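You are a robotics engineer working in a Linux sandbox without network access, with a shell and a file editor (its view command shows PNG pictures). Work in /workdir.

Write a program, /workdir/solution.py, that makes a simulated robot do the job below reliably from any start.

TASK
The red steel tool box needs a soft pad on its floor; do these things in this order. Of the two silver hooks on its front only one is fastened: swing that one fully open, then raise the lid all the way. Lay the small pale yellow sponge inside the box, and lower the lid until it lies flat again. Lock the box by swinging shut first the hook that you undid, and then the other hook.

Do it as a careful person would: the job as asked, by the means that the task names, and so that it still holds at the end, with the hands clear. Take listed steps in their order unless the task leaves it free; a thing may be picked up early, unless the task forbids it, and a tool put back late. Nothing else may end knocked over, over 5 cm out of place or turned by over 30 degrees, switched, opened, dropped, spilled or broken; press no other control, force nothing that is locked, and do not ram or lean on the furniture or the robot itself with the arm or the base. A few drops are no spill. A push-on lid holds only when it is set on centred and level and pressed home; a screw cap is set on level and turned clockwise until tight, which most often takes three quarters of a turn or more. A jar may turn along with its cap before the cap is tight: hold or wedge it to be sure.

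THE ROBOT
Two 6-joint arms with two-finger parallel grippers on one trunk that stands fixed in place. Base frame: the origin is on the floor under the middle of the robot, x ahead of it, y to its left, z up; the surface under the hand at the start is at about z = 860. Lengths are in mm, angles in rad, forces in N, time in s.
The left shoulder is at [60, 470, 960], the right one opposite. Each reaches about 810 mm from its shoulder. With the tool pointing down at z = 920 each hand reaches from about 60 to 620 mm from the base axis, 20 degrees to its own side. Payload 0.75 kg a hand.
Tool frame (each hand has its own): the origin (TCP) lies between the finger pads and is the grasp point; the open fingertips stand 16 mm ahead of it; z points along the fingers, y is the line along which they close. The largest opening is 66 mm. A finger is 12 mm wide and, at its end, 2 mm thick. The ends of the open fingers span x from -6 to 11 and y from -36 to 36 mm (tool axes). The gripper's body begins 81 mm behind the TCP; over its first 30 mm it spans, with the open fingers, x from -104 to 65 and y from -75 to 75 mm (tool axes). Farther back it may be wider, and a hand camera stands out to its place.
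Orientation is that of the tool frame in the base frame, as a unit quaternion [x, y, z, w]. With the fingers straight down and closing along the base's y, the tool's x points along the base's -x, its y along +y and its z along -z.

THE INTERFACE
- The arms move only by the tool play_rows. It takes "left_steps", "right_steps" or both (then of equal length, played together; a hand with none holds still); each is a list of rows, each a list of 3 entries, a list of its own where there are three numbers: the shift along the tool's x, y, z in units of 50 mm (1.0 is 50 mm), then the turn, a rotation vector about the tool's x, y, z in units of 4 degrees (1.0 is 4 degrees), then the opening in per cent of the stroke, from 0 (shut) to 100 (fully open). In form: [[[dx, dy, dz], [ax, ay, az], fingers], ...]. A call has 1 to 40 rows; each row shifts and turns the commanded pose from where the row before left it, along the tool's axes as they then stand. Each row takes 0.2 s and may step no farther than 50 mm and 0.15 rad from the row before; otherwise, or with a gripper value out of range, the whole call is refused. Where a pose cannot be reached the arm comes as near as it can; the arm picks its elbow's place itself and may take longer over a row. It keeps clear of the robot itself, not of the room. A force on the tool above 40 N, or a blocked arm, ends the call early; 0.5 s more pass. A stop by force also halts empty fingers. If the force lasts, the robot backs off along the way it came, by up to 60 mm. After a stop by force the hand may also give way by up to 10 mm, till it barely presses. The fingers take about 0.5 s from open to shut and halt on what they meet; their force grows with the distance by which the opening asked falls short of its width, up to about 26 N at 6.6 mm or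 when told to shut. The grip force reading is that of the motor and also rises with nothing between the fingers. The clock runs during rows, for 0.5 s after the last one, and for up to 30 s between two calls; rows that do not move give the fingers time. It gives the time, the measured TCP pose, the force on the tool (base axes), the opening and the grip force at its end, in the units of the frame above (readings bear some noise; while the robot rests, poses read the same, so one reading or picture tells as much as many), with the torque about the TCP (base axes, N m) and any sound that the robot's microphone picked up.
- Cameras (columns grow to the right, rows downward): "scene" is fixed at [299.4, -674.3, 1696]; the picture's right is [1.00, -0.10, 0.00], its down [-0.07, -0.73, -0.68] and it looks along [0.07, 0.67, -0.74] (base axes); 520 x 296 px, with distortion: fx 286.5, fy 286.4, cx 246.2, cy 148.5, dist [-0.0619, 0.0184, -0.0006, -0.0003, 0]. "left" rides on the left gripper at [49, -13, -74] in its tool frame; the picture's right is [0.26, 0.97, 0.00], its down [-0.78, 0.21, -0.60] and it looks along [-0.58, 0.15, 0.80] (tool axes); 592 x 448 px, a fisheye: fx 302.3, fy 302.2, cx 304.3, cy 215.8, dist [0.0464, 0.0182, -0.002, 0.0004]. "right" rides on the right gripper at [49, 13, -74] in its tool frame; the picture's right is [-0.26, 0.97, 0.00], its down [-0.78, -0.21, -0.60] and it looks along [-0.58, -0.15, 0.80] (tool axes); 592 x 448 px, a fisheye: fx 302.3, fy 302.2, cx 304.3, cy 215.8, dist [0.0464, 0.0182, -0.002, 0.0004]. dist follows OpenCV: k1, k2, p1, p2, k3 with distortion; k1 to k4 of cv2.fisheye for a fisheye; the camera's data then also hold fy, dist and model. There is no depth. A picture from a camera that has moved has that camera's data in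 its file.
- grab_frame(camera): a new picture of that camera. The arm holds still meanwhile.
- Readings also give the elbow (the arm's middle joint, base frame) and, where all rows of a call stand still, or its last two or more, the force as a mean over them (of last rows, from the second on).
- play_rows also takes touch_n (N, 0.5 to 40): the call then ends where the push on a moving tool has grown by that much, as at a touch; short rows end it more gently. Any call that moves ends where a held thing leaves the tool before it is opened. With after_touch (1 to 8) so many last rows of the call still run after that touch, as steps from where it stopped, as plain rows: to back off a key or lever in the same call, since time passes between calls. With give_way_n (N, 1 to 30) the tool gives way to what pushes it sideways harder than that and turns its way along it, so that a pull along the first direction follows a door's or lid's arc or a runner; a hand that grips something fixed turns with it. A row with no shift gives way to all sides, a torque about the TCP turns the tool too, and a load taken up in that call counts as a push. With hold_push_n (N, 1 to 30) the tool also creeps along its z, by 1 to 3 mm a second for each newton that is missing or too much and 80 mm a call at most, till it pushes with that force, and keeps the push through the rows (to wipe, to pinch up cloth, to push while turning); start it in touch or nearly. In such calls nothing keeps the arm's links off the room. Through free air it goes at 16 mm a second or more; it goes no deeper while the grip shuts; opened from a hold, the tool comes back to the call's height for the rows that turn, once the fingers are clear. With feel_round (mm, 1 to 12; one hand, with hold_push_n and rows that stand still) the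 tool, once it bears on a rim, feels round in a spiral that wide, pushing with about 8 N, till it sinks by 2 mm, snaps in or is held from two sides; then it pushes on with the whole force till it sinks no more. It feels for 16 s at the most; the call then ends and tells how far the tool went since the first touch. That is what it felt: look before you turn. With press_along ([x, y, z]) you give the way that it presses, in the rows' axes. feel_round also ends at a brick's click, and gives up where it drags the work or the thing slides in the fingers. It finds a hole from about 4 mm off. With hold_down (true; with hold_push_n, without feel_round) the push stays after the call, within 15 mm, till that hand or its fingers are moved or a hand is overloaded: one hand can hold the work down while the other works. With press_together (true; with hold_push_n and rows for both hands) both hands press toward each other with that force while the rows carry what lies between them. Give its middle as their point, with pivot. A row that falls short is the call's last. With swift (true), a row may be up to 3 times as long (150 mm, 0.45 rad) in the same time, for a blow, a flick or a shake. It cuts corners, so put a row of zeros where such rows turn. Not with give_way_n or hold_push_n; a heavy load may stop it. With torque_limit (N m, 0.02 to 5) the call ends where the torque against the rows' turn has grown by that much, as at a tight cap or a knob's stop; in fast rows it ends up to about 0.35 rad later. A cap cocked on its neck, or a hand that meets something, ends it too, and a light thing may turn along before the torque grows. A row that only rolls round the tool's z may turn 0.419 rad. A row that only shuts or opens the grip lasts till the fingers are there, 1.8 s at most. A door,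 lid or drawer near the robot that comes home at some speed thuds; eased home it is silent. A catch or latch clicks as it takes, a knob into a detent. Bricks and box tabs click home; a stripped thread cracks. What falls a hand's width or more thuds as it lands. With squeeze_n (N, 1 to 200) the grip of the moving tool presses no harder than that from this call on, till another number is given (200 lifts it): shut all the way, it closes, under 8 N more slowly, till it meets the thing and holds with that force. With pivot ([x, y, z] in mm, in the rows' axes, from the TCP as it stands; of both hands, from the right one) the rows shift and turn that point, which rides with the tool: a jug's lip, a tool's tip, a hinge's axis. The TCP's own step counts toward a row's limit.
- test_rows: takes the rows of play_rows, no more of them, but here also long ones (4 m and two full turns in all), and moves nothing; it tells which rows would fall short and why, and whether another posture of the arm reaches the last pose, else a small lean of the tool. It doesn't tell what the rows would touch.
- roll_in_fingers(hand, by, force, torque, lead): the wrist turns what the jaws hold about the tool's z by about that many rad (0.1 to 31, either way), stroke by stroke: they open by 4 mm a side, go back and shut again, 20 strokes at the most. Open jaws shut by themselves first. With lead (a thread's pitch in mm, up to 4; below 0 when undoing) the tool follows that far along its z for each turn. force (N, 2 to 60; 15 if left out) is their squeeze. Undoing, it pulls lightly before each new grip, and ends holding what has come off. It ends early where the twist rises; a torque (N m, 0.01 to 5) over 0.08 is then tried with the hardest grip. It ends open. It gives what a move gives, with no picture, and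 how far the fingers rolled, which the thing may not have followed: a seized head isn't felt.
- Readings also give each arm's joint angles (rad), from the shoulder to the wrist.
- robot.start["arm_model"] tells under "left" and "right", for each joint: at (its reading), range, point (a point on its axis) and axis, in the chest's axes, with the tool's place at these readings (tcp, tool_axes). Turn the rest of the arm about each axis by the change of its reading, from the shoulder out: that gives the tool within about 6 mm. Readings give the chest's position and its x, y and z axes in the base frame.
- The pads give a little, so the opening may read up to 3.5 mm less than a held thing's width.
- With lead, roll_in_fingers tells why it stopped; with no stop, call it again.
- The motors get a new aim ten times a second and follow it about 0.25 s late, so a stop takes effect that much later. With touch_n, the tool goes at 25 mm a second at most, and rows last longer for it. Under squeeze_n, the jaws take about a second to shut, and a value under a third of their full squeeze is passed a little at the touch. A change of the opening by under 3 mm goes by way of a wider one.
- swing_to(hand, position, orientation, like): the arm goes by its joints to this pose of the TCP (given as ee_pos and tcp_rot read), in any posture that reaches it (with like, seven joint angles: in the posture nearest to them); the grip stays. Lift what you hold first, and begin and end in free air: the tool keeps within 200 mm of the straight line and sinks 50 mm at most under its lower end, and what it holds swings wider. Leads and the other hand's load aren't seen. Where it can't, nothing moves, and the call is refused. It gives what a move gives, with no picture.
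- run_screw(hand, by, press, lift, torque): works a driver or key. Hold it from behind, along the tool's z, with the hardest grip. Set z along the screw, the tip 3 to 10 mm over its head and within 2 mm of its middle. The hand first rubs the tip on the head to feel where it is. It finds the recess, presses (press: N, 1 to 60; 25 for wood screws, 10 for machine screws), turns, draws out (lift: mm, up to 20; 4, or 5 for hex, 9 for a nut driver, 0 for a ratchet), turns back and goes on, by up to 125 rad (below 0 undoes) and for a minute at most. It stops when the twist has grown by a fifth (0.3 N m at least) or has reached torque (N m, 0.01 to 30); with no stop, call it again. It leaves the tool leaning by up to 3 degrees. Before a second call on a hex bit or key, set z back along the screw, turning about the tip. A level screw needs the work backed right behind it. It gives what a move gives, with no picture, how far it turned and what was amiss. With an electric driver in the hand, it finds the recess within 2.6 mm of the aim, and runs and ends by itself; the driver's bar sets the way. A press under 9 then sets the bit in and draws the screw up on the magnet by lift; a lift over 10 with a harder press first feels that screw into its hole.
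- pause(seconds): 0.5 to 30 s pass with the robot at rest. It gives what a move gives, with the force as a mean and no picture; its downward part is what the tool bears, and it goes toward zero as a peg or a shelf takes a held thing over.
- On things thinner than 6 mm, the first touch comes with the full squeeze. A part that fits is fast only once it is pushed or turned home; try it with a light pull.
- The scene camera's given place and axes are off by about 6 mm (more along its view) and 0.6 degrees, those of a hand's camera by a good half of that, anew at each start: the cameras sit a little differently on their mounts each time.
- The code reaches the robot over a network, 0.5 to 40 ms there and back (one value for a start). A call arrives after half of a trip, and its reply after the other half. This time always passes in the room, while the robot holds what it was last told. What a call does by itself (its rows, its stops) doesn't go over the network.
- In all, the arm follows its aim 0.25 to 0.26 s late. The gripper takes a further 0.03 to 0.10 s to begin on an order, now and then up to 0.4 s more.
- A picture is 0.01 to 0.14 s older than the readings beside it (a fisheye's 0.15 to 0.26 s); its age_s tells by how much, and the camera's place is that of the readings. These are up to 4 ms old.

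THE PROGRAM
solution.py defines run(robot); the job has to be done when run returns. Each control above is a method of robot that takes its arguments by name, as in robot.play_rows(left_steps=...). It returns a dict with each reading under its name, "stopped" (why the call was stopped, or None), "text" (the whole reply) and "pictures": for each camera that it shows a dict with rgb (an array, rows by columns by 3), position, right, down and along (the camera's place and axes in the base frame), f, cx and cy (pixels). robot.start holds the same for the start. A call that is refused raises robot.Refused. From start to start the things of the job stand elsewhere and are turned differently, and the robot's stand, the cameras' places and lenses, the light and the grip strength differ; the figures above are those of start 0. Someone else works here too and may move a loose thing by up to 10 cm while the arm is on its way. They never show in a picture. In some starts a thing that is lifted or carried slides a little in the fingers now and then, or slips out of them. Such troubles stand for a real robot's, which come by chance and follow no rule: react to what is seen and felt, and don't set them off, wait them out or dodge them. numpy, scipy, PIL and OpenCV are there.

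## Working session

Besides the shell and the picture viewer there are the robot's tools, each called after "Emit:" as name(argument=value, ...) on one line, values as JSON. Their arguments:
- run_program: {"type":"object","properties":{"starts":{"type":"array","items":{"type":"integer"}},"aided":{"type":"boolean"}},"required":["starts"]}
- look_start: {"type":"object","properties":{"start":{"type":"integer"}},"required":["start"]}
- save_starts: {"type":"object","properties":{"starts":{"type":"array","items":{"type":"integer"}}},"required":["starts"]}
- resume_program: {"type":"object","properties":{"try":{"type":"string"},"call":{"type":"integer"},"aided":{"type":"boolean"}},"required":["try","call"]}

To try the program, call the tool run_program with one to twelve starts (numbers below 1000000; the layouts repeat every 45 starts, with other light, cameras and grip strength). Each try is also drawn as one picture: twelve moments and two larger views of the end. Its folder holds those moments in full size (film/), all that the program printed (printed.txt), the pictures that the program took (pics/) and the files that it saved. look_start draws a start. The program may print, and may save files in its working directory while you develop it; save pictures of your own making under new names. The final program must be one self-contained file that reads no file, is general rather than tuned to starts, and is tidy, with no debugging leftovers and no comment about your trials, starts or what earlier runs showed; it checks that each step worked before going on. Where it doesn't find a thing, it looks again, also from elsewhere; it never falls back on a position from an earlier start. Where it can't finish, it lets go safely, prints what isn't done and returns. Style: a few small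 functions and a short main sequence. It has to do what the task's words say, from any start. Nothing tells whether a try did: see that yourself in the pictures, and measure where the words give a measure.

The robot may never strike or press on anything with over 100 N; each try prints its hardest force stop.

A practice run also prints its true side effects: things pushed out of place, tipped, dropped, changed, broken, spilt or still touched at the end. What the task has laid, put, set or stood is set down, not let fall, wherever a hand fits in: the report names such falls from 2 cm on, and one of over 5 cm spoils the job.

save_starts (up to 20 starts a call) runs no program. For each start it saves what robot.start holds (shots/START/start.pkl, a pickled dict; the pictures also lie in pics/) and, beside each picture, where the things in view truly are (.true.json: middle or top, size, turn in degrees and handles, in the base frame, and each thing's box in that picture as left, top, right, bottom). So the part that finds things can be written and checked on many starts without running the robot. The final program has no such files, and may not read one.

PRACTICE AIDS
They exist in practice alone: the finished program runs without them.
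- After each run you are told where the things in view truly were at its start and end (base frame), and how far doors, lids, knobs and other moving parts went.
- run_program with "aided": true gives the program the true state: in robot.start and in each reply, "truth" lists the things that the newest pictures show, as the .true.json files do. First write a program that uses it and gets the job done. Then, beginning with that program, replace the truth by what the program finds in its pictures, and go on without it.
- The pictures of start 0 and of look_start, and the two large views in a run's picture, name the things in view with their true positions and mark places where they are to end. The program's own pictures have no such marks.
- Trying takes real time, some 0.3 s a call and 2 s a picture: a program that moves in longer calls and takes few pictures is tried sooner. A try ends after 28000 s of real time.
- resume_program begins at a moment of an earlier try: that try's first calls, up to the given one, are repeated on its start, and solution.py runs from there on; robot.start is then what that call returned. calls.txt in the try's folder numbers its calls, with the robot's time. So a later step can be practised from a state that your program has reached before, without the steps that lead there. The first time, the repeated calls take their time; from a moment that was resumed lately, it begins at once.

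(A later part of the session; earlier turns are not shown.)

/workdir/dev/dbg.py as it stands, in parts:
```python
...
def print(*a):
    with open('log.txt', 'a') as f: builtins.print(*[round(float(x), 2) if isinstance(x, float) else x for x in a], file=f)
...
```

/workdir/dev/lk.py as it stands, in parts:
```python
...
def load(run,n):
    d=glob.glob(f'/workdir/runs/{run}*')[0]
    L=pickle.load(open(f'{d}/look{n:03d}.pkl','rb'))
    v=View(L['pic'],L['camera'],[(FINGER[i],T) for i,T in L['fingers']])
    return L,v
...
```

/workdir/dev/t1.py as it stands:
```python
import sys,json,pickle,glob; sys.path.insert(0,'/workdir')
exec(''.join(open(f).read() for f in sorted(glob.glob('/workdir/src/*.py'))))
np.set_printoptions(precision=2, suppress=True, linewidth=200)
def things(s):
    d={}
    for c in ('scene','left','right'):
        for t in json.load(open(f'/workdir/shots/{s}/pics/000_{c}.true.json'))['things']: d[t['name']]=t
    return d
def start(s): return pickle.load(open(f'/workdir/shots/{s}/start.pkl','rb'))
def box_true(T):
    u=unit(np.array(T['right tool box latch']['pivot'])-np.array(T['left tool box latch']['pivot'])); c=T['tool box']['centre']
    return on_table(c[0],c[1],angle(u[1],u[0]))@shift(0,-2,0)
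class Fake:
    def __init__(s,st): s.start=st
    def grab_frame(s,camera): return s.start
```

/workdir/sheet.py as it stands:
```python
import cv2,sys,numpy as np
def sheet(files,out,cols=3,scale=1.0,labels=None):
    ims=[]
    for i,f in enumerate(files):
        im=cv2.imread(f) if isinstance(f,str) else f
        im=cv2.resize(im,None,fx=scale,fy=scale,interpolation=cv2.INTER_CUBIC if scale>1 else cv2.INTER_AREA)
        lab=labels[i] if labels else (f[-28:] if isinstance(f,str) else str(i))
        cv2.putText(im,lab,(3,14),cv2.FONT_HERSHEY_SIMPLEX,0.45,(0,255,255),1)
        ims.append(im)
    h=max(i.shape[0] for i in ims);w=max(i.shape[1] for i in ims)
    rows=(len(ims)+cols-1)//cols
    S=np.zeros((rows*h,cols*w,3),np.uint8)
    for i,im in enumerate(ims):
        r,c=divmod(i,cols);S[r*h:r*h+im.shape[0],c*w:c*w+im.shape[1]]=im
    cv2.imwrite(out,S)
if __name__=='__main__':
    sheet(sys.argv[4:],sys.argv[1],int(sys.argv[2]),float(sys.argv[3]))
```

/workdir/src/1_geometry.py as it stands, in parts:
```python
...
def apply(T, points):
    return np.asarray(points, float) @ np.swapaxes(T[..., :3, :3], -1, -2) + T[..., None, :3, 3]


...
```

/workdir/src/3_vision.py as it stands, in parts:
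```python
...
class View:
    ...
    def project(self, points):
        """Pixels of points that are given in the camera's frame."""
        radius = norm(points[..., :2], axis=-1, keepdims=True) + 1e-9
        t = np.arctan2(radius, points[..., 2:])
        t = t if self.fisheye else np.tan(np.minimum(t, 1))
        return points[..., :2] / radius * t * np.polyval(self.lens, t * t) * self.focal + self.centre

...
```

```bash
cd /workdir; cat src/6_*.py; cat dev/dbg.py; cat dev/sm.py; cat dev/v.py
```

```text
# ---------------------------------------------------------------- the job

class Job:
    """The two arms, what is known of the box and the sponge, and the steps of the work."""

    def __init__(self, robot):
        self.robot, self.arms = robot, {1: Arm(robot, "left"), -1: Arm(robot, "right")}
        self.scene_camera = self.box = self.sponge = self.track = self.stations = self.fastened = None
        self.station, self.busy = 0, list(self.arms.values())
        self.touched_box = self.had_setback = False

    # ------------------------------------------------------------ seeing

    def scene_view(self):
        return View(self.robot.grab_frame(camera="scene")["pictures"]["scene"], self.scene_camera)

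    def follow_box(self):
        """Note where the scene camera shows the box now, unless an arm hides it."""
        view = self.scene_view()
        seen, agree = fit_box(view, self.box, self.box.pose, (10, 10, 0.5, 0.1, 0.1, 3), (12, 8, 5, 3, 3))
        dbg_scene(self, view, seen, agree) #DBG
        if agree.sum() > 70:
            self.box.pose = on_table(*flat(seen))

    def look(self, arm, doubt, must_see=True):
        """Learn from a hand's picture where that hand is; the doubt scales how far off it may be."""
        view = arm.view()
        reaches = (70, 40, 20, 10, 5, 3, 3)[0 if doubt > 1 else 2:]
        seen, agree = fit_box(view, self.box, arm.pose, doubt * np.repeat([3, 0.5], 3), reaches)
        dbg_look(self, arm, view, seen, agree) #DBG
        if agree.sum() >= max(30, len(agree) / 2):
            arm.learn(self.box.pose @ inv(seen) @ arm.pose)
            view.camera = arm.pose @ arm.mount
        elif must_see or len(agree) > 70:
            raise Trouble(f"the {arm.name} camera does not show the box where it was expected")
        return view

    def survey(self):
        """Find the box and its lid anew with all three cameras, and the sponge if they show it."""
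        self.park()
        scene, first = self.scene_view(), not self.touched_box
        lids, yaws = ([0], (0, 60, 120)) if first else ([0, LID_OPEN], [flat(self.box.pose)[2]])
        place, fill, lid = max(((*find_box(scene, lid, yaws), lid) for lid in lids), key=lambda match: match[1])
        if fill < 0.5:
            raise Trouble("the box was not found")
        box = Box(place, lid, [None, None] if first else self.box.hooks)
        spread = (15, 15, 6, 0.6, 0.6, 5) if first else (15, 15, 1, 0.1, 0.1, 5)
        seen, agree = fit_box(scene, box, place, spread, (25, 15, 8, 5, 3, 3))
        print('survey', round(fill, 2), lid, flat(seen).round(1), agree.mean().round(2)) #DBG
        if agree.sum() < 70:
            raise Trouble("the box was not seen clearly")
        self.box, box.pose = box, on_table(*flat(seen))
        self.scene_camera = scene.camera = box.pose @ inv(seen) @ scene.camera
        hand_views = [self.look(arm, 5, must_see=first) for arm in self.arms.values()]
        turned = Box(box.pose @ turn("z", 180), 0, box.hooks)
        if first: print('front', front_evidence(hand_views, box), front_evidence(hand_views, turned)) #DBG
        if first and front_evidence(hand_views, turned) > front_evidence(hand_views, box):
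            self.box = turned
        self.sponge = find_sponge([scene, *hand_views])
        return [scene, *hand_views]

    def seek_sponge(self):
        """If the sponge's place is not known, look down on the table from one place after another."""
        for side, (x, y, yaw) in itertools.product((-1, 1), ((300, 200, -60), (330, 400, -20))):
            if self.sponge is None:
                arm = self.take(side)
                self.travel(arm, shift(x, y * side, 1240) @ turn("z", yaw * side) @ turn("y", 170))
                self.sponge = find_sponge([arm.view()])
        if self.sponge is None:
            raise Trouble("the sponge was not found")

    def measure_hook(self, view, index):
        self.box.hooks[index] = hook_angle(view, self.box, index)
        print('hook', index, self.box.hooks[index]) #DBG
        if self.box.hooks[index] is None:
            raise Trouble("a hook could not be made out")
        return self.box.hooks[index]

    # ------------------------------------------------------------ getting there

    def travel(self, arm, goal):
        arm.travel(goal, TABLE + (355 if self.box and self.box.lid else 255))

    def park(self, but=None):
        for arm in [arm for arm in self.busy if arm is not but]:
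            self.travel(arm, shift(190, 380 * arm.side, 1270) @ turn("z", -45 * arm.side) @ turn("y", 152))
            arm.grip(STROKE)
            self.busy.remove(arm)

    def take(self, side):
        """The arm on that side; the other one goes out of the way."""
        self.park(but=self.arms[side])
        self.busy = [self.arms[side]]
        return self.arms[side]

    def choose(self, plan, motion=np.eye(4)):
        """The arm and the path that suit a plan best, where the box may make a motion on the way."""
        strain, side, path = easiest(self.box.pose @ motion, plan)
        print('plan', side, round(strain, 2), joints_for(side, self.box.pose @ motion @ path)[1].max().round(), path[1, :3, 2].round(2), path[-2, :3, 2].round(2)) #DBG
        if strain > 4:
            raise Trouble("no arm can reach the work")
        return self.take(side), path

    def approach(self, plan, motion=np.eye(4)):
        """Bring a hand to the first pose of a plan, and look at the box from there."""
        (arm, path), planned = self.choose(plan, motion), self.box.pose
        self.travel(arm, planned @ path[0])
        self.follow_box()
        if norm((self.box.pose - planned)[:3, 3]) > 25:
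            raise Trouble("the box has been moved")
        return arm, path, self.look(arm, 3)

    def home_in(self, arm, target, tolerance):
        """Move to a pose in the box's frame, and look and correct until the hand is there."""
        for _ in range(3):
            arm.move(self.box.pose @ target, 6)
            self.look(arm, 1, must_see=False)
            print('   off', ((inv(self.box.pose) @ arm.pose)[:3, 3] - target[:3, 3]).round(1)) #DBG
            if norm((self.box.pose @ target - arm.pose)[:3, 3]) < tolerance:
                break
        self.touched_box = True

    # ------------------------------------------------------------ handling

    def pinch(self, arm, path, opening, tolerance):
        """Go on from the path's first pose and take hold of the handle or the pin."""
        arm.grip(opening)
        self.home_in(arm, path[1] @ shift(0, 0, -28), tolerance)
        arm.move(self.box.pose @ path[1], 5)
        width = arm.grip(0)
        print('pinch', width, ((inv(self.box.pose) @ arm.pose)[:3, 3] - path[1, :3, 3]).round(1)) #DBG
        if not 2.5 < width < 15:
            raise Trouble("the fingers shut on nothing that they should hold")

    def carry(self, arm, poses, step):
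        """Take what the fingers hold through the poses; after a stop, go on as long as it is still held."""
        held = arm.width
        for attempt in range(3):
            try:
                arm.move(poses, step)
                break
            except Trouble as trouble:
                print('carry', trouble) #DBG
                if attempt == 2 or arm.width < held / 2:
                    raise
                nearest = norm((poses - arm.pose)[:, :3, 3], axis=1).argmin()
                poses = poses[min(nearest + 1, len(poses) - 1):]
        print('carried', arm.width, (arm.pose - poses[-1])[:3, 3].round(1)) #DBG
        if arm.width < held / 2:
            raise Trouble("the fingers lost their hold")

    def sweep(self, arm, path):
        """Go along the box's front pose by pose, making up for the drift toward it or away from it."""
        drift = 0
        for target in path:
            arm.move(self.box.pose @ shift(0, -drift, 0) @ target, 4)
            drift = np.clip(drift + 0.7 * (inv(self.box.pose) @ arm.pose - target)[1, 3], -4, 4)
            SW.append(round((inv(self.box.pose) @ arm.pose - target)[1, 3], 1)) #DBG
        print('sweep', *SW); SW.clear() #DBG

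    def withdraw(self, arm, opening, target):
        """Open the fingers that far, rocking the hand if they stick, and draw back to the target."""
        for rock in (10, -20):
            if arm.grip(opening) < opening - 8:
                print('stuck', arm.width) #DBG
                arm.move(arm.pose @ turn("y", rock), 4)
        arm.move(target)
        arm.grip(STROKE)

    def slide(self, goal, tolerance):
        """Slide the box by its handle; gripped beside its middle, it turns on the way."""
        for attempt in range(4):
            x, y, yaw = flat(inv(self.box.pose) @ on_table(*goal))
            if np.hypot(x, y) < tolerance:
                return
            if attempt == 3 or self.box.lid:
                raise Trouble("the box cannot be slid to where it should stand")
            offset = np.clip(np.radians(yaw) * BOX_GYRATION ** 2 * y / (x ** 2 + y ** 2 + 50 ** 2), -30, 30)
            motion = shift(x, y, 0) @ turn("z", np.degrees(offset * y / BOX_GYRATION ** 2))
            arm, path, _ = self.approach(slide_plan(offset), np.array([np.eye(4)] * 2 + [motion] * 2))
            self.pinch(arm, path, 40, 4)
            before = self.box.pose #DBG
            self.box.pose = on_table(*goal[:2], flat(self.box.pose @ motion)[2])
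            end = self.box.pose @ path[1]
            self.carry(arm, np.array([shift(8 * unit((end - arm.pose)[:3, 3])) @ end, end]), 10)
            self.withdraw(arm, 40, self.box.pose @ path[-1])
            self.follow_box()
            print('slid', np.round([x, y, yaw]), 'offset', round(offset), 'got', flat(inv(before) @ self.box.pose).round(1)) #DBG

    # ------------------------------------------------------------ the steps

    def prepare(self):
        """Find everything, and choose where the box has to stand for the hooks and for the lid."""
        edge, options = table_edge(self.survey(), self.box), []
        self.seek_sponge()
        hook_plans = [hook_plan(index, goal) for index in (0, 1) for goal in (0, HOOK_OPEN)]
        for swivel in (0, 12, 24):
            track = clear_track(flat(self.box.pose), self.sponge, edge, swivel)
            options.append((*choose_stations(track, hook_plans, self.sponge), track))
            if options[-1][0] < 0.8:
                break
        strain, *self.stations, self.track = min(options, key=lambda option: option[0])
        print('track', edge, self.track.round().tolist(), round(strain, 2), self.stations) #DBG

    def go_to(self, station):
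        """Slide the box along its track, corner by corner."""
        while self.station != station:
            corner = np.floor(self.station) + 1 if station > self.station else np.ceil(self.station) - 1
            stop = np.clip(corner, *sorted((self.station, station)))
            self.slide(point_on(self.track, stop), 18)
            self.station = stop
        if not self.box.lid:
            self.slide(point_on(self.track, station), 30)

    def unhook(self):
        if self.fastened is None:
            self.go_to(self.stations[0])
            _, _, view = self.approach(hook_plan(0, HOOK_OPEN))
            self.fastened = int(self.measure_hook(view, 0) > HOOK_OPEN / 3)
        self.swing_hook(self.fastened, HOOK_OPEN)

    def swing_hook(self, index, goal):
        self.go_to(self.stations[0])
        for attempt in range(3):
            arm, path, _ = self.approach(hook_plan(index, goal, attempt))
            arm.grip(0)
            self.home_in(arm, path[1] @ shift(0, 0, -14), 3)
            self.box.hooks[index] = None
            self.sweep(arm, path[1:-1])
            print('pushed', ((inv(self.box.pose) @ arm.pose)[:3, 3] - path[-2, :3, 3]).round(1)) #DBG
            self.withdraw(arm, 0, self.box.pose @ np.array([path[-3], path[-1]]))
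            self.follow_box()
            if abs(self.measure_hook(self.look(arm, 2), index) - goal) < 2 + attempt:
                self.box.hooks[index] = goal
                return
        raise Trouble("the hook did not swing all the way")

    def swing_lid(self, goal):
        if self.box.lid == goal:
            return
        self.go_to(self.stations[1])
        arm, path, _ = self.approach(lid_plan(self.box.lid, goal))
        self.pinch(arm, path, 26, 1.5)
        self.carry(arm, self.box.pose @ path[2:-3], 8)
        dbg_lid(self, arm) #DBG
        home = shift(0, 0, 0 if goal else -3) @ path[-2]
        self.carry(arm, self.box.pose @ np.array([path[-3], path[-2], home]), 2 if goal else 1)
        dbg_lid(self, arm) #DBG
        self.box.lid = goal
        self.withdraw(arm, 26, self.box.pose @ path[-1])
        self.follow_box()
        self.look(arm, 3)

    def hover_over_sponge(self):
        """Bring a hand over the sponge; gives the arm and its path, fitted to where the sponge is seen from there."""
        for _ in range(4):
            self.seek_sponge()
            planned = self.sponge
            arm, path = self.choose(sponge_plan(inv(self.box.pose) @ planned))
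            path = self.box.pose @ path
            self.travel(arm, path[0])
            self.sponge = find_sponge([arm.view()])
            if self.sponge is None:
                raise Trouble("the sponge is not where it was")
            x, y, yaw = flat(inv(planned) @ self.sponge)
            yaw = (yaw + 90) % 180 - 90
            print('hover', np.round([x, y, yaw])) #DBG
            if np.hypot(x, y) < 20 and abs(yaw) < 15:
                path[:3] = planned @ shift(x, y, 0) @ turn("z", yaw) @ inv(planned) @ path[:3]
                return arm, path
        raise Trouble("the sponge could not be pinned down")

    def lay_sponge(self):
        arm, path = self.hover_over_sponge()
        arm.move(path[:2], 6)
        width = arm.grip(0, 5)
        print('width', width) #DBG
        if not 8 < width < 55:
            raise Trouble("the fingers missed the sponge")
        self.carry(arm, path[2:8], 10)
        self.withdraw(arm, STROKE, path[8])
        area = yellow_area(arm.view(), self.box)
        arm.move(path[9:])
        print('laid', area) #DBG
        if area < 1200:
            raise Trouble("the sponge is not seen in the box")

    # ------------------------------------------------------------ setbacks

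    def recover(self):
        """Let go, draw back and find everything anew."""
        for arm in self.busy:
            if arm.opening < STROKE or arm.pose[2, 3] < TABLE + 200:
                self.withdraw(arm, np.clip(2.5 * arm.width, arm.opening, STROKE), arm.pose @ shift(0, 0, -45))
        if self.touched_box:
            self.survey()
        else:
            self.prepare()
        self.had_setback = False

    def persist(self, step):
        """Do a named step, trying again after a setback; tells whether it got done."""
        name, action = step
        for _ in range(4):
            try:
                if self.had_setback:
                    self.recover()
                print('==', name) #DBG
                action()
                return True
            except (Trouble, self.robot.Refused) as trouble:
                print(f"Setback, trying to {name}: {trouble}")
                self.had_setback = True
        return False


def run(robot):
    job = Job(robot)
    dbg_start(job) #DBG
    work = [("find the box and the sponge", job.prepare),
            ("open the fastened hook", job.unhook),
            ("raise the lid", lambda: job.swing_lid(LID_OPEN)),
            ("lay the sponge in the box", job.lay_sponge),
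            ("lower the lid", lambda: job.swing_lid(0)),
            ("shut the hook that was undone", lambda: job.swing_hook(job.fastened, 0)),
            ("shut the other hook", lambda: job.swing_hook(1 - job.fastened, 0))]
    clearing_up = [("put the box back", lambda: job.go_to(0)), ("draw the hands back", job.park)]
    not_done = [*itertools.dropwhile(job.persist, work), *itertools.filterfalse(job.persist, clearing_up)]
    print("Not done: " + "; ".join(name for name, _ in not_done) if not_done else "Done.")




import pickle, time
import builtins
def print(*a):
    with open('log.txt', 'a') as f: builtins.print(*[round(float(x), 2) if isinstance(x, float) else x for x in a], file=f)
np.set_printoptions(suppress=True, linewidth=200, legacy='1.25')
LOOKS = []
def dbg_start(job):
    robot = job.robot
    class Spy:
        start = robot.start; Refused = robot.Refused
        def __getattr__(s, k):
            def call(**kw):
                r = getattr(robot, k)(**kw); Spy.last = r
                if k == 'play_rows':
                    h = 'left' if 'left_steps' in kw else 'right'
                    CALLS.append((r['clock'], h, len(kw[h + '_steps']), r[h + '_ft_force'], r[h + '_gripper_width'], r[h + '_ee_pos']))
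                    if r.get('sound') or 'thud' in r['text'] or 'click' in r['text']: print('   sound', r['clock'], r.get('sound') or [l for l in r['text'].split('\n') if 'thud' in l or 'click' in l])
                    if 'short' in r['text']: print('   SHORT', r['clock'], [l[:200] for l in r['text'].split('\n') if 'short' in l])
                    if r['stopped']: print('   STOP', r['clock'], r['stopped'], r[h + '_ft_force'])
                    if norm(r[h + '_ft_force']) > 28: print('   F', r['clock'], r[h + '_ft_force'])
                return r
            return call
    job.robot = Spy()
    for a in job.arms.values(): a.robot = job.robot
CALLS = []
def dbg_look(job, arm, view, seen, agree):
    r = job.robot.last; tr = {t['name']: t for t in r.get('truth', [])} if hasattr(job.robot, 'last') else {}
    d = inv(job.box.pose) @ seen; tcp = (inv(seen) @ arm.pose)[:3, 3] - (inv(job.box.pose) @ arm.pose)[:3, 3]
    n = len(LOOKS)
    LOOKS.append(dict(name=arm.name, camera=view.camera, fingers=[(FINGER.index(s), T) for s, T in view.fingers], prior=job.box.pose, seen=seen, lid=job.box.lid, hooks=list(job.box.hooks), mount=arm.mount, pose=arm.pose, pic=view.picture, truth=tr, agree=agree))
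    with open(f'look{n:03d}.pkl', 'wb') as f: pickle.dump(LOOKS[-1], f)
    if VERBOSE: print(f'  look{n}', arm.name[0], f'{agree.sum()}/{len(agree)}', tcp.round(1), spin_of(d).round(1), *[f"{k.split()[0] if 'latch' in k else 'lid'}={t['now']}" for k, t in tr.items() if 'tool box' in k and 'now' in t])

FOLLOWS = []
def dbg_follow(arm, start, want):
    FOLLOWS.append(dict(side=arm.side, start=start, want=want, heading=arm.heading.copy(), aim=joints_for(arm.side, arm.aim)[0], got=arm.joints, clock=CALLS[-1][0], rows=CALLS[-1][2], force=CALLS[-1][3], errors=arm.errors))
    with open('follows.pkl', 'wb') as f: pickle.dump(FOLLOWS, f)
SCENES = []
def dbg_scene(job, view, seen, agree):
    tr = {t['name']: t for t in job.robot.last.get('truth', [])}
    SCENES.append(0)
    with open(f'scene{len(SCENES):03d}.pkl', 'wb') as f: pickle.dump(dict(camera=view.camera, fingers=[], prior=job.box.pose, seen=seen, lid=job.box.lid, hooks=list(job.box.hooks), pic=view.picture, truth=tr, agree=agree), f)
    if VERBOSE: print(f'  scene{len(SCENES)} {agree.sum()}/{len(agree)}', flat(inv(job.box.pose) @ seen).round(1), (flat(seen)[:2] - tr['tool box']['centre'][:2]).round(1) if 'tool box' in tr else '')
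SW = []
def dbg_lid(job, arm):
    r = job.robot.grab_frame(camera=arm.name)
    print('   held lid', *[t['now'] for t in r.get('truth', []) if t['name'] == 'tool box lid'])
import sys,glob,re
for d in sorted(glob.glob(f'/workdir/runs/{sys.argv[1]}*')):
    print('##',d.split('/')[-1]); step=''; out=[]
    L=open(d+'/log.txt').read().split('\n')
    for l in L:
        w=l.split()
        if not w: continue
        nums=[float(x) for x in re.findall(r'-?\d+\.?\d*',l)]
        if w[0]=='==': step=''.join(x[:5] for x in w[1:] if x!='the')[:14]; continue
        if w[0].startswith('look'):
            a,b=map(int,w[2].split('/'))
            if a/max(b,1)>0.65 and a>36: continue
        elif w[0].startswith('scene'):
            if nums[1]>110 and (max(map(abs,nums[3:5]))<8): continue
        elif w[0]=='mount':
            if nums[-1]>0.75: continue
        elif w[0]=='survey':
            if step.startswith('find'): continue
        elif w[0]=='front':
            if abs(nums[0]-nums[1])>0.08: continue
        elif w[0]=='sponge':
            if nums[0]>0.74: continue
        elif w[0] in('edge','off','pushed','width'): continue
        elif w[0]=='hook':
            if len(nums)>1 and min(abs(nums[1]),abs(nums[1]-60))<2: continue
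        elif w[0]=='hover':
            if max(map(abs,nums))<12: continue
        elif w[0]=='track': l=f'track {nums[-3:]}'
        elif w[0]=='plan':
            if nums[1]<0.7: continue
            l=l[:20]
        elif w[0]=='pinch':
            if max(map(abs,nums[1:]))<4: continue
        elif w[0]=='carried':
            if max(map(abs,nums[1:]))<9: continue
        elif w[0]=='slid':
            if max(abs(nums[0]-nums[4]),abs(nums[1]-nums[5]))<14 and abs(nums[2]-nums[6])<4: continue
        elif w[0]=='sweep':
            if max(map(abs,nums))<3.5: continue
        elif w[0]=='laid':
            if nums[0]>2000: continue
        elif w[0]=='held':
            if not nums or min(abs(nums[0]),abs(nums[0]-105))<1 or nums[0]>80: continue
        elif w[0]=='F':
            if sum(x*x for x in nums[1:])**.5<33: continue
        print('  ',step,l.strip()[:150])
import sys; sys.argv=['x']
exec(open('/workdir/dev/lk.py').read())
def sc(run,n,k=2,crop=None):
    d=glob.glob(f'/workdir/runs/{run}*')[0]
    L=pickle.load(open(f'{d}/scene{n:03d}.pkl','rb'))
    im=cv2.resize(L['pic']['rgb'][...,::-1],None,fx=k,fy=k,interpolation=cv2.INTER_CUBIC)
    if crop: im=im[int(crop[1]*k):int(crop[3]*k),int(crop[0]*k):int(crop[2]*k)]
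    return im,L
```

```bash
cd /workdir; cat dev/lk.py; ls runs/018_start3 | head -100 | tr '\n' ' '; echo; ls runs/018_start3/pics | tr '\n' ' '; echo; grep -n -A28 'raise the lid' runs/018_start3/log.txt; grep -n -A34 'lower the lid' runs/018_start3/log.txt
```

```text
exec(open('/workdir/dev/t1.py').read())
from sheet import sheet
def load(run,n):
    d=glob.glob(f'/workdir/runs/{run}*')[0]
    L=pickle.load(open(f'{d}/look{n:03d}.pkl','rb'))
    v=View(L['pic'],L['camera'],[(FINGER[i],T) for i,T in L['fingers']])
    return L,v
def draw(v,box,col,im,k):
    e=inv(v.camera)@box.pose
    for s,T in box.parts():
        p,_=s.outline(inv(e@T)[:3,3],3 if s.colour=='red' else 1.5)
        if len(p):
            for q in v.project(apply(e@T,p)): cv2.circle(im,tuple(((q+.5)*k-.5).round().astype(int).tolist()),0 if k<2 else 1,col,-1)
def show(run,n,k=1,crop=None,prior=True,gain=1):
    L,v=load(run,n)
    im=cv2.resize(np.clip(L['pic']['rgb'][...,::-1]*float(gain),0,255).astype(np.uint8),None,fx=k,fy=k,interpolation=cv2.INTER_CUBIC)
    if prior: draw(v,Box(L['prior'],L['lid'],L['hooks']),(255,255,0),im,k)
    if prior is not None: draw(v,Box(L['seen'],L['lid'],L['hooks']),(0,255,0),im,k)
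    if crop: im=im[int(crop[1]*k):int(crop[3]*k),int(crop[0]*k):int(crop[2]*k)]
    return im
if __name__=='__main__' and len(sys.argv)>2:
    ns=[int(a) for a in sys.argv[2:]]
    sheet([show(sys.argv[1],n) for n in ns],'/tmp/a.png',3 if len(ns)>4 else 2,1,[str(n) for n in ns])
calls.txt film film.png follows.pkl log.txt look000.pkl look001.pkl look002.pkl look003.pkl look004.pkl look005.pkl look006.pkl look007.pkl look008.pkl look009.pkl look010.pkl look011.pkl look012.pkl look013.pkl look014.pkl look015.pkl look016.pkl look017.pkl look018.pkl look019.pkl look020.pkl look021.pkl look022.pkl look023.pkl look024.pkl pics printed.txt scene001.pkl scene002.pkl scene003.pkl scene004.pkl scene005.pkl scene006.pkl scene007.pkl scene008.pkl scene009.pkl scene010.pkl scene011.pkl scene012.pkl scene013.pkl scene014.pkl scene015.pkl solution.py 
000_left.json 000_left.png 000_right.json 000_right.png 000_scene.json 000_scene.png 006_scene.json 006_scene.png 007_left.json 007_left.png 008_right.json 008_right.png 011_scene.json 011_scene.png 012_left.json 012_left.png 016_left.json 016_left.png 025_scene.json 025_scene.png 028_scene.json 028_scene.png 029_left.json 029_left.png 032_scene.json 032_scene.png 033_left.json 033_left.png 037_left.json 037_left.png 054_scene.json 054_scene.png 055_left.json 055_left.png 058_scene.json 058_scene.png 059_left.json 059_left.png 062_left.json 062_left.png 069_left.json 069_left.png 072_left.json 072_left.png 076_scene.json 076_scene.png 077_left.json 077_left.png 082_right.json 082_right.png 091_right.json 091_right.png 097_scene.json 097_scene.png 098_left.json 098_left.png 101_left.json 101_left.png 103_left.json 103_left.png 105_left.json 105_left.png 112_left.json 112_left.png 121_left.json 121_left.png 128_scene.json 128_scene.png 129_left.json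 129_left.png 131_scene.json 131_scene.png 132_left.json 132_left.png 135_left.json 135_left.png 149_scene.json 149_scene.png 150_left.json 150_left.png 153_scene.json 153_scene.png 154_right.json 154_right.png 157_right.json 157_right.png 171_scene.json 171_scene.png 172_right.json 172_right.png 175_scene.json 175_scene.png 176_left.json 176_left.png 179_left.json 179_left.png 181_left.json 181_left.png 189_scene.json 189_scene.png 
33:== raise the lid
34-plan 1 0.0 494.0 [ 0.    0.87 -0.5 ] [ 0.    0.87 -0.5 ]
35-  scene6 259/279 [-0.  -0.1  0. ] [-2.1  7.8]
36-  look8 l 150/150 [-0.3  0.   0.3] [ 0.2  0.2 -0.1] left=60.0 lid=-0.0 right=60.0
37-  look9 l 89/98 [-0.  -0.7  0.1] [ 0.1  0.2 -0.1] left=60.0 lid=-0.0 right=60.0
38-   off [ 0.9  0.4 -0.1]
39-pinch 11.3 [0.6 1.1 1.1]
40-carried 11.3 [2.4 2.5 1.8]
41-   held lid 91.1
42-carried 11.4 [0.  2.6 2.3]
43-   held lid 105.0
44-  scene7 308/351 [-1.3 -0.4 -0. ] [-2.8  8.9]
45-  look10 l 55/60 [ 2.   1.2 -3.1] [ 0.  -0.4  0.2] lid=105.0 right=60.0
46-== lay the sponge in the box
47-plan -1 0.84 566.0 [-0.58  0.07 -0.81] [-0.58  0.07 -0.81]
48-sponge 0.68 [array([ 401., -205.,  108.])]
49-hover [-6.  4.  8.]
50-width 40.8
51-carried 36.0 [-0.4  0.1  0.5]
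52-laid 4100
53-== lower the lid
54-plan 1 0.0 493.0 [ 0.    0.87 -0.5 ] [ 0.    0.87 -0.5 ]
55-  scene8 309/351 [-0.2  0.2  0. ] [-2.7  9.2]
56-  look11 l 54/60 [-0.4  0.5 -0.1] [-0. -0.  0.] lid=105.0 right=60.0
57-  look12 l 47/49 [-0.3 -0.2  0.2] [ 0.1 -0.  -0. ] lid=105.0 right=60.0
58-   off [ 0.  -0.6 -2.6]
59-  look13 l 47/49 [ 0.1  0.  -0.2] [ 0.   0.1 -0. ] lid=105.0 right=60.0
60-   off [ 1.7 -0.4 -3. ]
61-  look14 l 46/48 [ 0.2  0.1 -0.4] [-0.  0.  0.] lid=105.0 right=60.0
53:== lower the lid
54-plan 1 0.0 493.0 [ 0.    0.87 -0.5 ] [ 0.    0.87 -0.5 ]
55-  scene8 309/351 [-0.2  0.2  0. ] [-2.7  9.2]
56-  look11 l 54/60 [-0.4  0.5 -0.1] [-0. -0.  0.] lid=105.0 right=60.0
57-  look12 l 47/49 [-0.3 -0.2  0.2] [ 0.1 -0.  -0. ] lid=105.0 right=60.0
58-   off [ 0.  -0.6 -2.6]
59-  look13 l 47/49 [ 0.1  0.  -0.2] [ 0.   0.1 -0. ] lid=105.0 right=60.0
60-   off [ 1.7 -0.4 -3. ]
61-  look14 l 46/48 [ 0.2  0.1 -0.4] [-0.  0.  0.] lid=105.0 right=60.0
62-   off [ 0.2 -0.6 -0.8]
63-pinch 11.0 [ 1.3  0.7 -4.5]
64-carried 9.9 [ 4.5 -0.1  2.7]
65-   held lid 16.0
66-   STOP 246.7 stopped in row 27 (left hand): the force on the tool passed its limit at 40 N (the readings are from after the stop); the commanded pose is now the measured one [-4.1, 1.6, 0.4]
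67-carry the left arm was stopped: stopped in row 27 (left hand): the force on the tool passed its limit at 40 N (the readings are from after the stop); the commanded pose is now the measured one
68-   STOP 255.9 stopped in row 39 (left hand): the force on the tool passed its limit at 40 N (the readings are from after the stop); the commanded pose is now the measured one [-2.5, 1.2, 0.1]
69-carry the left arm was stopped: stopped in row 39 (left hand): the force on the tool passed its limit at 40 N (the readings are from after the stop); the commanded pose is now the measured one
70-   F 264.3 [-16.7, 2.8, 34.3]
71-carried 9.8 [ 9.5  2.7 27.4]
72-   held lid 6.7
73-   F 270.2 [-17.2, 4.2, 33.4]
74-stuck 9.9
75-stuck 9.9
76-   sound 278.1 ['heard: thud']
77-  scene9 268/283 [-0.4  3.6 -1.4] [-2.3  7.6]
78-  look15 l 155/155 [ 0.4 -1.2  2.5] [-0.1  0.1 -0.1] left=60.0 lid=-0.0 right=60.0
79-== shut the hook that was undone
80-plan 1 0.0 486.0 [-0.21  0.57 -0.79] [-0.21  0.57 -0.79]
81-  scene10 268/283 [ 0.1  0.1 -0. ] [-2.3  7.5]
82-  look16 l 151/164 [ 0.4 -0.2  0.3] [-0.1 -0.2 -0.1] left=60.0 lid=-0.0 right=60.0
83-  look17 l 95/104 [-0.3  0.8 -1.9] [-0.2 -0.4 -0.2] left=60.0 lid=-0.0 right=60.0
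84-   off [ 0.3  0.9 -1.4]
85-sweep -2.8 2.1 -0.4 -0.4 -0.5 1.3 1.4 -0.5 -1.0 -0.4
86-pushed [ 2.1 -0.4 -2. ]
87-  scene11 261/281 [-3.1 -0.4 -0.5] [-2.5  7.4]
```

```bash
cd /workdir; for d in runs/01[4-8]*; do [ -f $d/log.txt ] || continue; echo "## $d"; awk '/== raise the lid|== lower the lid/{p=1;print;next} /^==/{p=0} p&&/pinch|carried|held|STOP|stuck|sound|^plan| F /' $d/log.txt | cut -c1-90 | tr '\n' '|' | cut -c1-700; echo; done
```

```text
## runs/015_start0

## runs/015_start19

## runs/015_start22

## runs/015_start34

## runs/015_start43

## runs/015_start9

## runs/016_start11

## runs/016_start2

## runs/016_start22

## runs/016_start34

## runs/016_start39

## runs/016_start9

## runs/017_start11
== raise the lid|plan 1 0.06 495.0 [-0.34 -0.47 -0.81] [-0.34 -0.47 -0.81]|pinch 7.2 [ 0.5  0.6 -3.1]|carried 7.1 [ 3.9  3.4 -4.1]|plan 1 0.01 490.0 [-0.26 -0.62 -0.74] [-0.26 -0.79 -0.55]|pinch 7.0 [ 0.8 -0.5 -3. ]|carried 6.5 [ 0.8  3.  -4.7]|carried 6.4 [ 1.2  2.1 -5.6]|   held lid 105.0|== lower the lid|plan 1 0.01 487.0 [-0.26 -0.79 -0.55] [-0.26 -0.62 -0.74]|pinch 7.6 [ 1.3 -2.5 -0.7]|carried 6.1 [ 3.1  1.8 -4.7]|carried 6.1 [ 2.1  2.9 -2.5]|   held lid -0.0|

## runs/017_start34
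== raise the lid|plan 1 0.08 496.0 [-0.5  -0.43 -0.75] [-0.5  -0.43 -0.75]|pinch 9.7 [-2.5  0.2 -0.3]|   F 237.9 [17.1, -22.2, 2.9]|carried 9.7 [ 7.   3.2 -0.5]|plan 1 0.08 482.0 [-0.5  -0.56 -0.66] [-0.5  -0.78 -0.37]|pinch 7.6 [-0.4 -1.4 -3. ]|carried 6.3 [ 2.8  1.5 -2.4]|carried 6.2 [ 2.5  0.5 -3. ]|   held lid 105.0|== lower the lid|plan 1 0.07 518.0 [-0.26 -0.79 -0.55] [-0.26 -0.62 -0.74]|pinch 7.5 [ 0.5 -2.4 -0.1]|carried 6.3 [ 3.7  2.2 -4.9]|carried 6.3 [ 5.2  2.8 -3.7]|   held lid -0.0|

## runs/017_start39
== raise the lid|plan 1 0.02 511.0 [ 0.    0.87 -0.5 ] [ 0.    0.87 -0.5 ]|pinch 11.6 [ 1.   0.2 -0.8]|carried 11.6 [ 3.2  5.5 -4. ]|carried 11.7 [ 0.6  3.2 -4.5]|   held lid 105.0|== lower the lid|plan 1 0.02 511.0 [ 0.    0.87 -0.5 ] [ 0.    0.87 -0.5 ]|pinch 11.7 [1.1 0.3 0.1]|carried 11.7 [-1.9 -2.4 -1. ]|carried 11.7 [-1.  -2.6  6.7]|   held lid -0.0|

## runs/017_start9
== raise the lid|plan 1 0.08 501.0 [-0.5  -0.43 -0.75] [-0.5  -0.43 -0.75]|pinch 9.7 [-2.1  0.3 -0.1]|carried 9.7 [ 4.7  3.1 -0.8]|plan 1 0.08 483.0 [-0.5  -0.56 -0.66] [-0.5  -0.78 -0.37]|pinch 7.8 [-0.3 -0.5 -2.9]|carried 6.5 [ 2.1  0.9 -2.7]|carried 6.5 [ 2.1  0.8 -3. ]|   held lid 105.0|== lower the lid|plan 1 0.07 519.0 [-0.26 -0.79 -0.55] [-0.26 -0.62 -0.74]|pinch 9.2 [-0.5 -1.2  0.8]|carried 6.4 [ 2.1  1.3 -4.3]|   sound 316.6 ['heard: thud']|carried 6.3 [ 4.4  2.  -4.6]|   held lid -0.0|

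## runs/018_start10
== raise the lid|plan 1 0.06 488.0 [-0.34 -0.47 -0.81] [-0.34 -0.47 -0.81]|pinch 9.8 [-0.4 -0.3 -0. ]|carried 9.8 [ 5.4  3.2 -0.2]|plan 1 0.01 482.0 [-0.26 -0.62 -0.74] [-0.26 -0.79 -0.55]|pinch 7.6 [ 1.1 -0.6 -2. ]|carried 6.4 [ 2.5  1.8 -2.7]|   held lid 90.0|carried 6.4 [ 2.1  1.3 -2.4]|   held lid 105.0|== lower the lid|plan 1 0.01 480.0 [-0.26 -0.79 -0.55] [-0.26 -0.62 -0.74]|pinch 7.3 [ 0.2 -2.4 -0.5]|carried 6.1 [ 2.9  1.8 -4.5]|   held lid 15.9|carried 6.2 [ 3.9  2.1 -2.7]|   held lid -0.0|

## runs/018_start24
== raise the lid|plan 1 0.06 485.0 [-0.5  -0.3  -0.81] [-0.5  -0.3  -0.81]|pinch 9.4 [-1.8  0.2 -0.9]|carried 9.4 [ 5.2  1.8 -0.2]|plan 1 0.01 503.0 [-0.26 -0.62 -0.74] [-0.26 -0.88 -0.41]|pinch 7.1 [-0.6 -0.8 -2.6]|carried 6.2 [ 0.5  0.5 -2.7]|   held lid 89.8|carried 6.1 [ 1.3 -0.7 -2.7]|   held lid 105.0|== lower the lid|plan 1 0.01 501.0 [-0.26 -0.88 -0.41] [-0.26 -0.62 -0.74]|pinch 7.5 [-1.9 -2.3 -0.4]|carried 6.5 [ 2.9 -0.6 -4. ]|   held lid 16.1|carried 6.6 [ 2.5  0.3 -2.7]|   held lid -0.0|

## runs/018_start29
== raise the lid|plan 1 0.0 474.0 [ 0.    0.87 -0.5 ] [ 0.    0.87 -0.5 ]|pinch 11.8 [ 0.7  2.3 -0.6]|carried 11.7 [0.2 0.8 3.2]|   held lid 89.8|carried 11.9 [0.4 1.  4.3]|   held lid 104.7|== lower the lid|plan 1 0.0 474.0 [ 0.    0.87 -0.5 ] [ 0.    0.87 -0.5 ]|pinch 11.5 [-0.9  1.  -1.7]|carried 11.5 [-0.3 -0.4 -3.5]|   held lid 14.5|carried 11.5 [ 1.2 -0.4  1.2]|   held lid -0.0|

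## runs/018_start3
== raise the lid|plan 1 0.0 494.0 [ 0.    0.87 -0.5 ] [ 0.    0.87 -0.5 ]|pinch 11.3 [0.6 1.1 1.1]|carried 11.3 [2.4 2.5 1.8]|   held lid 91.1|carried 11.4 [0.  2.6 2.3]|   held lid 105.0|== lower the lid|plan 1 0.0 493.0 [ 0.    0.87 -0.5 ] [ 0.    0.87 -0.5 ]|pinch 11.0 [ 1.3  0.7 -4.5]|carried 9.9 [ 4.5 -0.1  2.7]|   held lid 16.0|   STOP 246.7 stopped in row 27 (left hand): the force on the tool passed its limit at 40 |   STOP 255.9 stopped in row 39 (left hand): the force on the tool passed its limit at 40 |   F 264.3 [-16.7, 2.8, 34.3]|carried 9.8 [ 9.5  2.7 27.4]|   held lid 6.7|   F 270.2 [-17.2, 4.2, 33.4]|stuck 9.9|stuck 9.9|   sound 278.1 ['heard: thud']|

## runs/018_start41
== raise the lid|plan 1 0.06 487.0 [-0.34 -0.47 -0.81] [-0.34 -0.47 -0.81]|pinch 9.4 [-1.5  0.2 -0.5]|carried 7.0 [ 5.9  2.2 -2.2]|plan 1 0.01 479.0 [-0.26 -0.62 -0.74] [-0.26 -0.79 -0.55]|pinch 7.4 [-0.2 -1.1 -2.8]|carried 6.3 [ 1.8  0.  -0.9]|   held lid 89.6|carried 6.2 [ 1.3 -0.7 -1.1]|   held lid 105.0|== lower the lid|plan 1 0.01 476.0 [-0.26 -0.79 -0.55] [-0.26 -0.62 -0.74]|pinch 7.0 [-1.7 -2.1 -0.6]|carried 6.4 [ 2.7  1.4 -7.1]|   held lid 16.5|carried 6.4 [ 4.6  1.6 -7.1]|   held lid -0.0|
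```

```bash
cd /workdir; cat > /tmp/w.py <<'E'
exec(open('/workdir/dev/v.py').read())
def pic(run,name,k=2,crop=(190,130,450,350),gain=1.3):
    d=glob.glob(f'/workdir/runs/{run}*')[0]
    im=cv2.imread(f'{d}/pics/{name}.png')
    im=np.clip(im*gain,0,255).astype(np.uint8)
    return cv2.resize(im[crop[1]:crop[3],crop[0]:crop[2]],None,fx=k,fy=k,interpolation=cv2.INTER_CUBIC)
names=['069_left','072_left','105_left','112_left','121_left']
sheet([pic('018_start3',n) for n in names],'/tmp/a.png',3,1,names)
E
python3 /tmp/w.py; sed -n 100,128p runs/018_start3/calls.txt | cut -c1-120
```

```text
100 278.1 s play_rows
101 281.4 s play_rows
102 282.8 s play_rows
103 282.8 s grab_frame
104 282.9 s grab_frame
105 289.9 s play_rows
106 289.9 s grab_frame
107 290.0 s grab_frame
108 291.7 s play_rows
109 295.4 s play_rows
110 295.4 s grab_frame
111 297.9 s play_rows
112 299.8 s play_rows
113 302.2 s play_rows
114 304.5 s play_rows
115 306.8 s play_rows
116 308.9 s play_rows
117 311.1 s play_rows
118 313.2 s play_rows
119 315.3 s play_rows
120 317.4 s play_rows
121 321.4 s play_rows
122 322.9 s play_rows
123 322.9 s grab_frame
124 323.0 s grab_frame
125 331.1 s play_rows
126 338.8 s play_rows
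127 338.8 s grab_frame
128 338.9 s grab_frame
```

View /tmp/a.png

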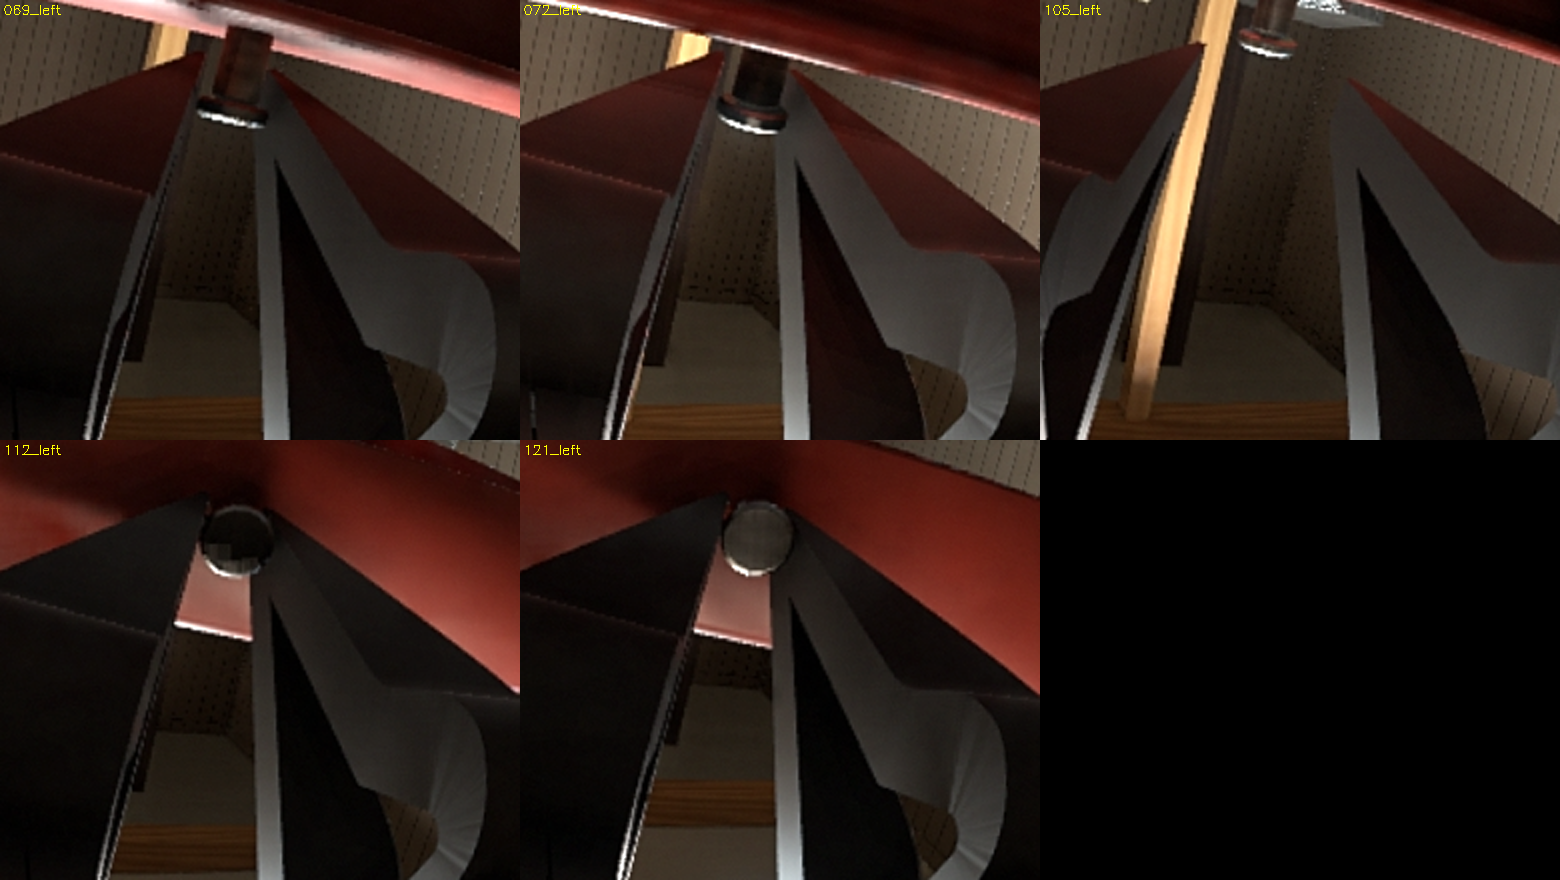

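```bash
cd /workdir; for r in 018_start29 017_start39 016_start2; do echo $r; ls runs/$r/pics | grep png | tr '\n' ' '; echo; done; grep -n -B3 -A22 'lower' runs/016_start2/log.txt | head -60; cat dev/t1.py | head -30
```

```text
018_start29
000_left.png 000_right.png 000_scene.png 006_scene.png 007_left.png 008_right.png 011_scene.png 012_left.png 016_left.png 025_scene.png 029_scene.png 030_left.png 034_left.png 043_scene.png 046_scene.png 047_left.png 050_scene.png 051_left.png 054_left.png 071_scene.png 072_left.png 074_scene.png 075_left.png 078_left.png 080_left.png 082_left.png 089_left.png 092_left.png 096_scene.png 097_left.png 101_right.png 109_right.png 116_scene.png 117_left.png 120_left.png 126_left.png 130_left.png 134_scene.png 135_left.png 137_scene.png 138_left.png 141_left.png 143_left.png 158_scene.png 159_left.png 163_scene.png 164_right.png 167_right.png 181_scene.png 182_right.png 185_scene.png 186_left.png 189_left.png 197_scene.png 200_scene.png 201_left.png 204_left.png 206_left.png 213_scene.png 
017_start39
000_left.png 000_right.png 000_scene.png 006_scene.png 007_left.png 008_right.png 011_scene.png 012_left.png 015_left.png 025_scene.png 027_scene.png 028_left.png 031_left.png 041_scene.png 043_scene.png 044_left.png 047_left.png 056_scene.png 059_scene.png 060_left.png 063_scene.png 064_left.png 067_left.png 070_left.png 086_scene.png 087_left.png 089_scene.png 090_left.png 093_left.png 095_left.png 113_scene.png 114_left.png 115_right.png 117_scene.png 118_left.png 121_left.png 136_scene.png 137_left.png 139_scene.png 140_left.png 143_left.png 158_scene.png 159_left.png 161_scene.png 162_left.png 165_left.png 167_left.png 174_left.png 178_scene.png 179_left.png 182_left.png 191_left.png 195_scene.png 196_left.png 199_left.png 207_left.png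 211_scene.png 212_left.png 214_scene.png 215_left.png 218_left.png 220_left.png 234_scene.png 235_left.png 237_scene.png 238_left.png 241_left.png 255_scene.png 256_left.png 258_scene.png 259_left.png 262_left.png 269_scene.png 271_scene.png 272_left.png 275_left.png 282_scene.png 284_scene.png 285_left.png 288_left.png 295_scene.png 
016_start2
000_left.png 000_right.png 000_scene.png 006_scene.png 007_left.png 008_right.png 011_scene.png 012_left.png 015_left.png 025_scene.png 028_scene.png 029_left.png 032_scene.png 033_left.png 037_left.png 054_scene.png 055_left.png 059_scene.png 060_left.png 063_left.png 065_left.png 068_left.png 076_left.png 080_scene.png 081_left.png 086_right.png 095_right.png 100_scene.png 101_left.png 104_left.png 106_left.png 116_left.png 121_scene.png 122_left.png 126_scene.png 127_left.png 128_right.png 131_scene.png 132_left.png 135_left.png 150_scene.png 151_left.png 157_scene.png 158_right.png 161_right.png 175_scene.png 176_right.png 180_scene.png 181_left.png 184_left.png 191_scene.png 
import sys,json,pickle,glob; sys.path.insert(0,'/workdir')
exec(''.join(open(f).read() for f in sorted(glob.glob('/workdir/src/*.py'))))
np.set_printoptions(precision=2, suppress=True, linewidth=200)
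def things(s):
    d={}
    for c in ('scene','left','right'):
        for t in json.load(open(f'/workdir/shots/{s}/pics/000_{c}.true.json'))['things']: d[t['name']]=t
    return d
def start(s): return pickle.load(open(f'/workdir/shots/{s}/start.pkl','rb'))
def box_true(T):
    u=unit(np.array(T['right tool box latch']['pivot'])-np.array(T['left tool box latch']['pivot'])); c=T['tool box']['centre']
    return on_table(c[0],c[1],angle(u[1],u[0]))@shift(0,-2,0)
class Fake:
    def __init__(s,st): s.start=st
    def grab_frame(s,camera): return s.start
```

```bash
cd /workdir; cat > /tmp/w.py <<'E'
exec(open('/workdir/dev/v.py').read())
def pic(run,name,k=3,crop=(250,110,390,230),gain=1.5):
    d=glob.glob(f'/workdir/runs/{run}*')[0]
    im=cv2.imread(f'{d}/pics/{name}.png')
    im=np.clip(im*gain,0,255).astype(np.uint8)
    im=cv2.resize(im[crop[1]:crop[3],crop[0]:crop[2]],None,fx=k,fy=k,interpolation=cv2.INTER_CUBIC)
    for n in range(30):
        L,v=load(run,n)
        if L['name']=='left': break
    M=inv(L['mount'])
    for p,c in (((3.5,0,7),(0,255,0)),((9.5,0,15),(255,255,0)),((-0.5,0,15),(255,0,255)),((3.5,0,0),(0,255,255))):
        q=(v.project(apply(M,[p]))[0]-crop[:2]+.5)*k-.5
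        cv2.circle(im,tuple(q.round().astype(int).tolist()),2,c,-1)
    print(run,L['mount'][:3,3])
    return im
names=[('018_start3','072_left'),('018_start3','112_left'),('018_start3','121_left'),('016_start2','076_left'),('016_start2','116_left'),('018_start29','092_left'),('018_start29','126_left'),('018_start29','130_left'),('017_start39','207_left')]
sheet([pic(*n) for n in names],'/tmp/a.png',3,1,[' '.join(n) for n in names])
E
python3 /tmp/w.py
```

```text
018_start3 [ 53.65 -13.3  -79.55]
018_start3 [ 53.65 -13.3  -79.55]
018_start3 [ 53.65 -13.3  -79.55]
016_start2 [ 49.17 -13.56 -76.45]
016_start2 [ 49.17 -13.56 -76.45]
018_start29 [ 43.44 -12.96 -72.02]
018_start29 [ 43.44 -12.96 -72.02]
018_start29 [ 43.44 -12.96 -72.02]
017_start39 [ 49.86  -9.36 -74.62]
```

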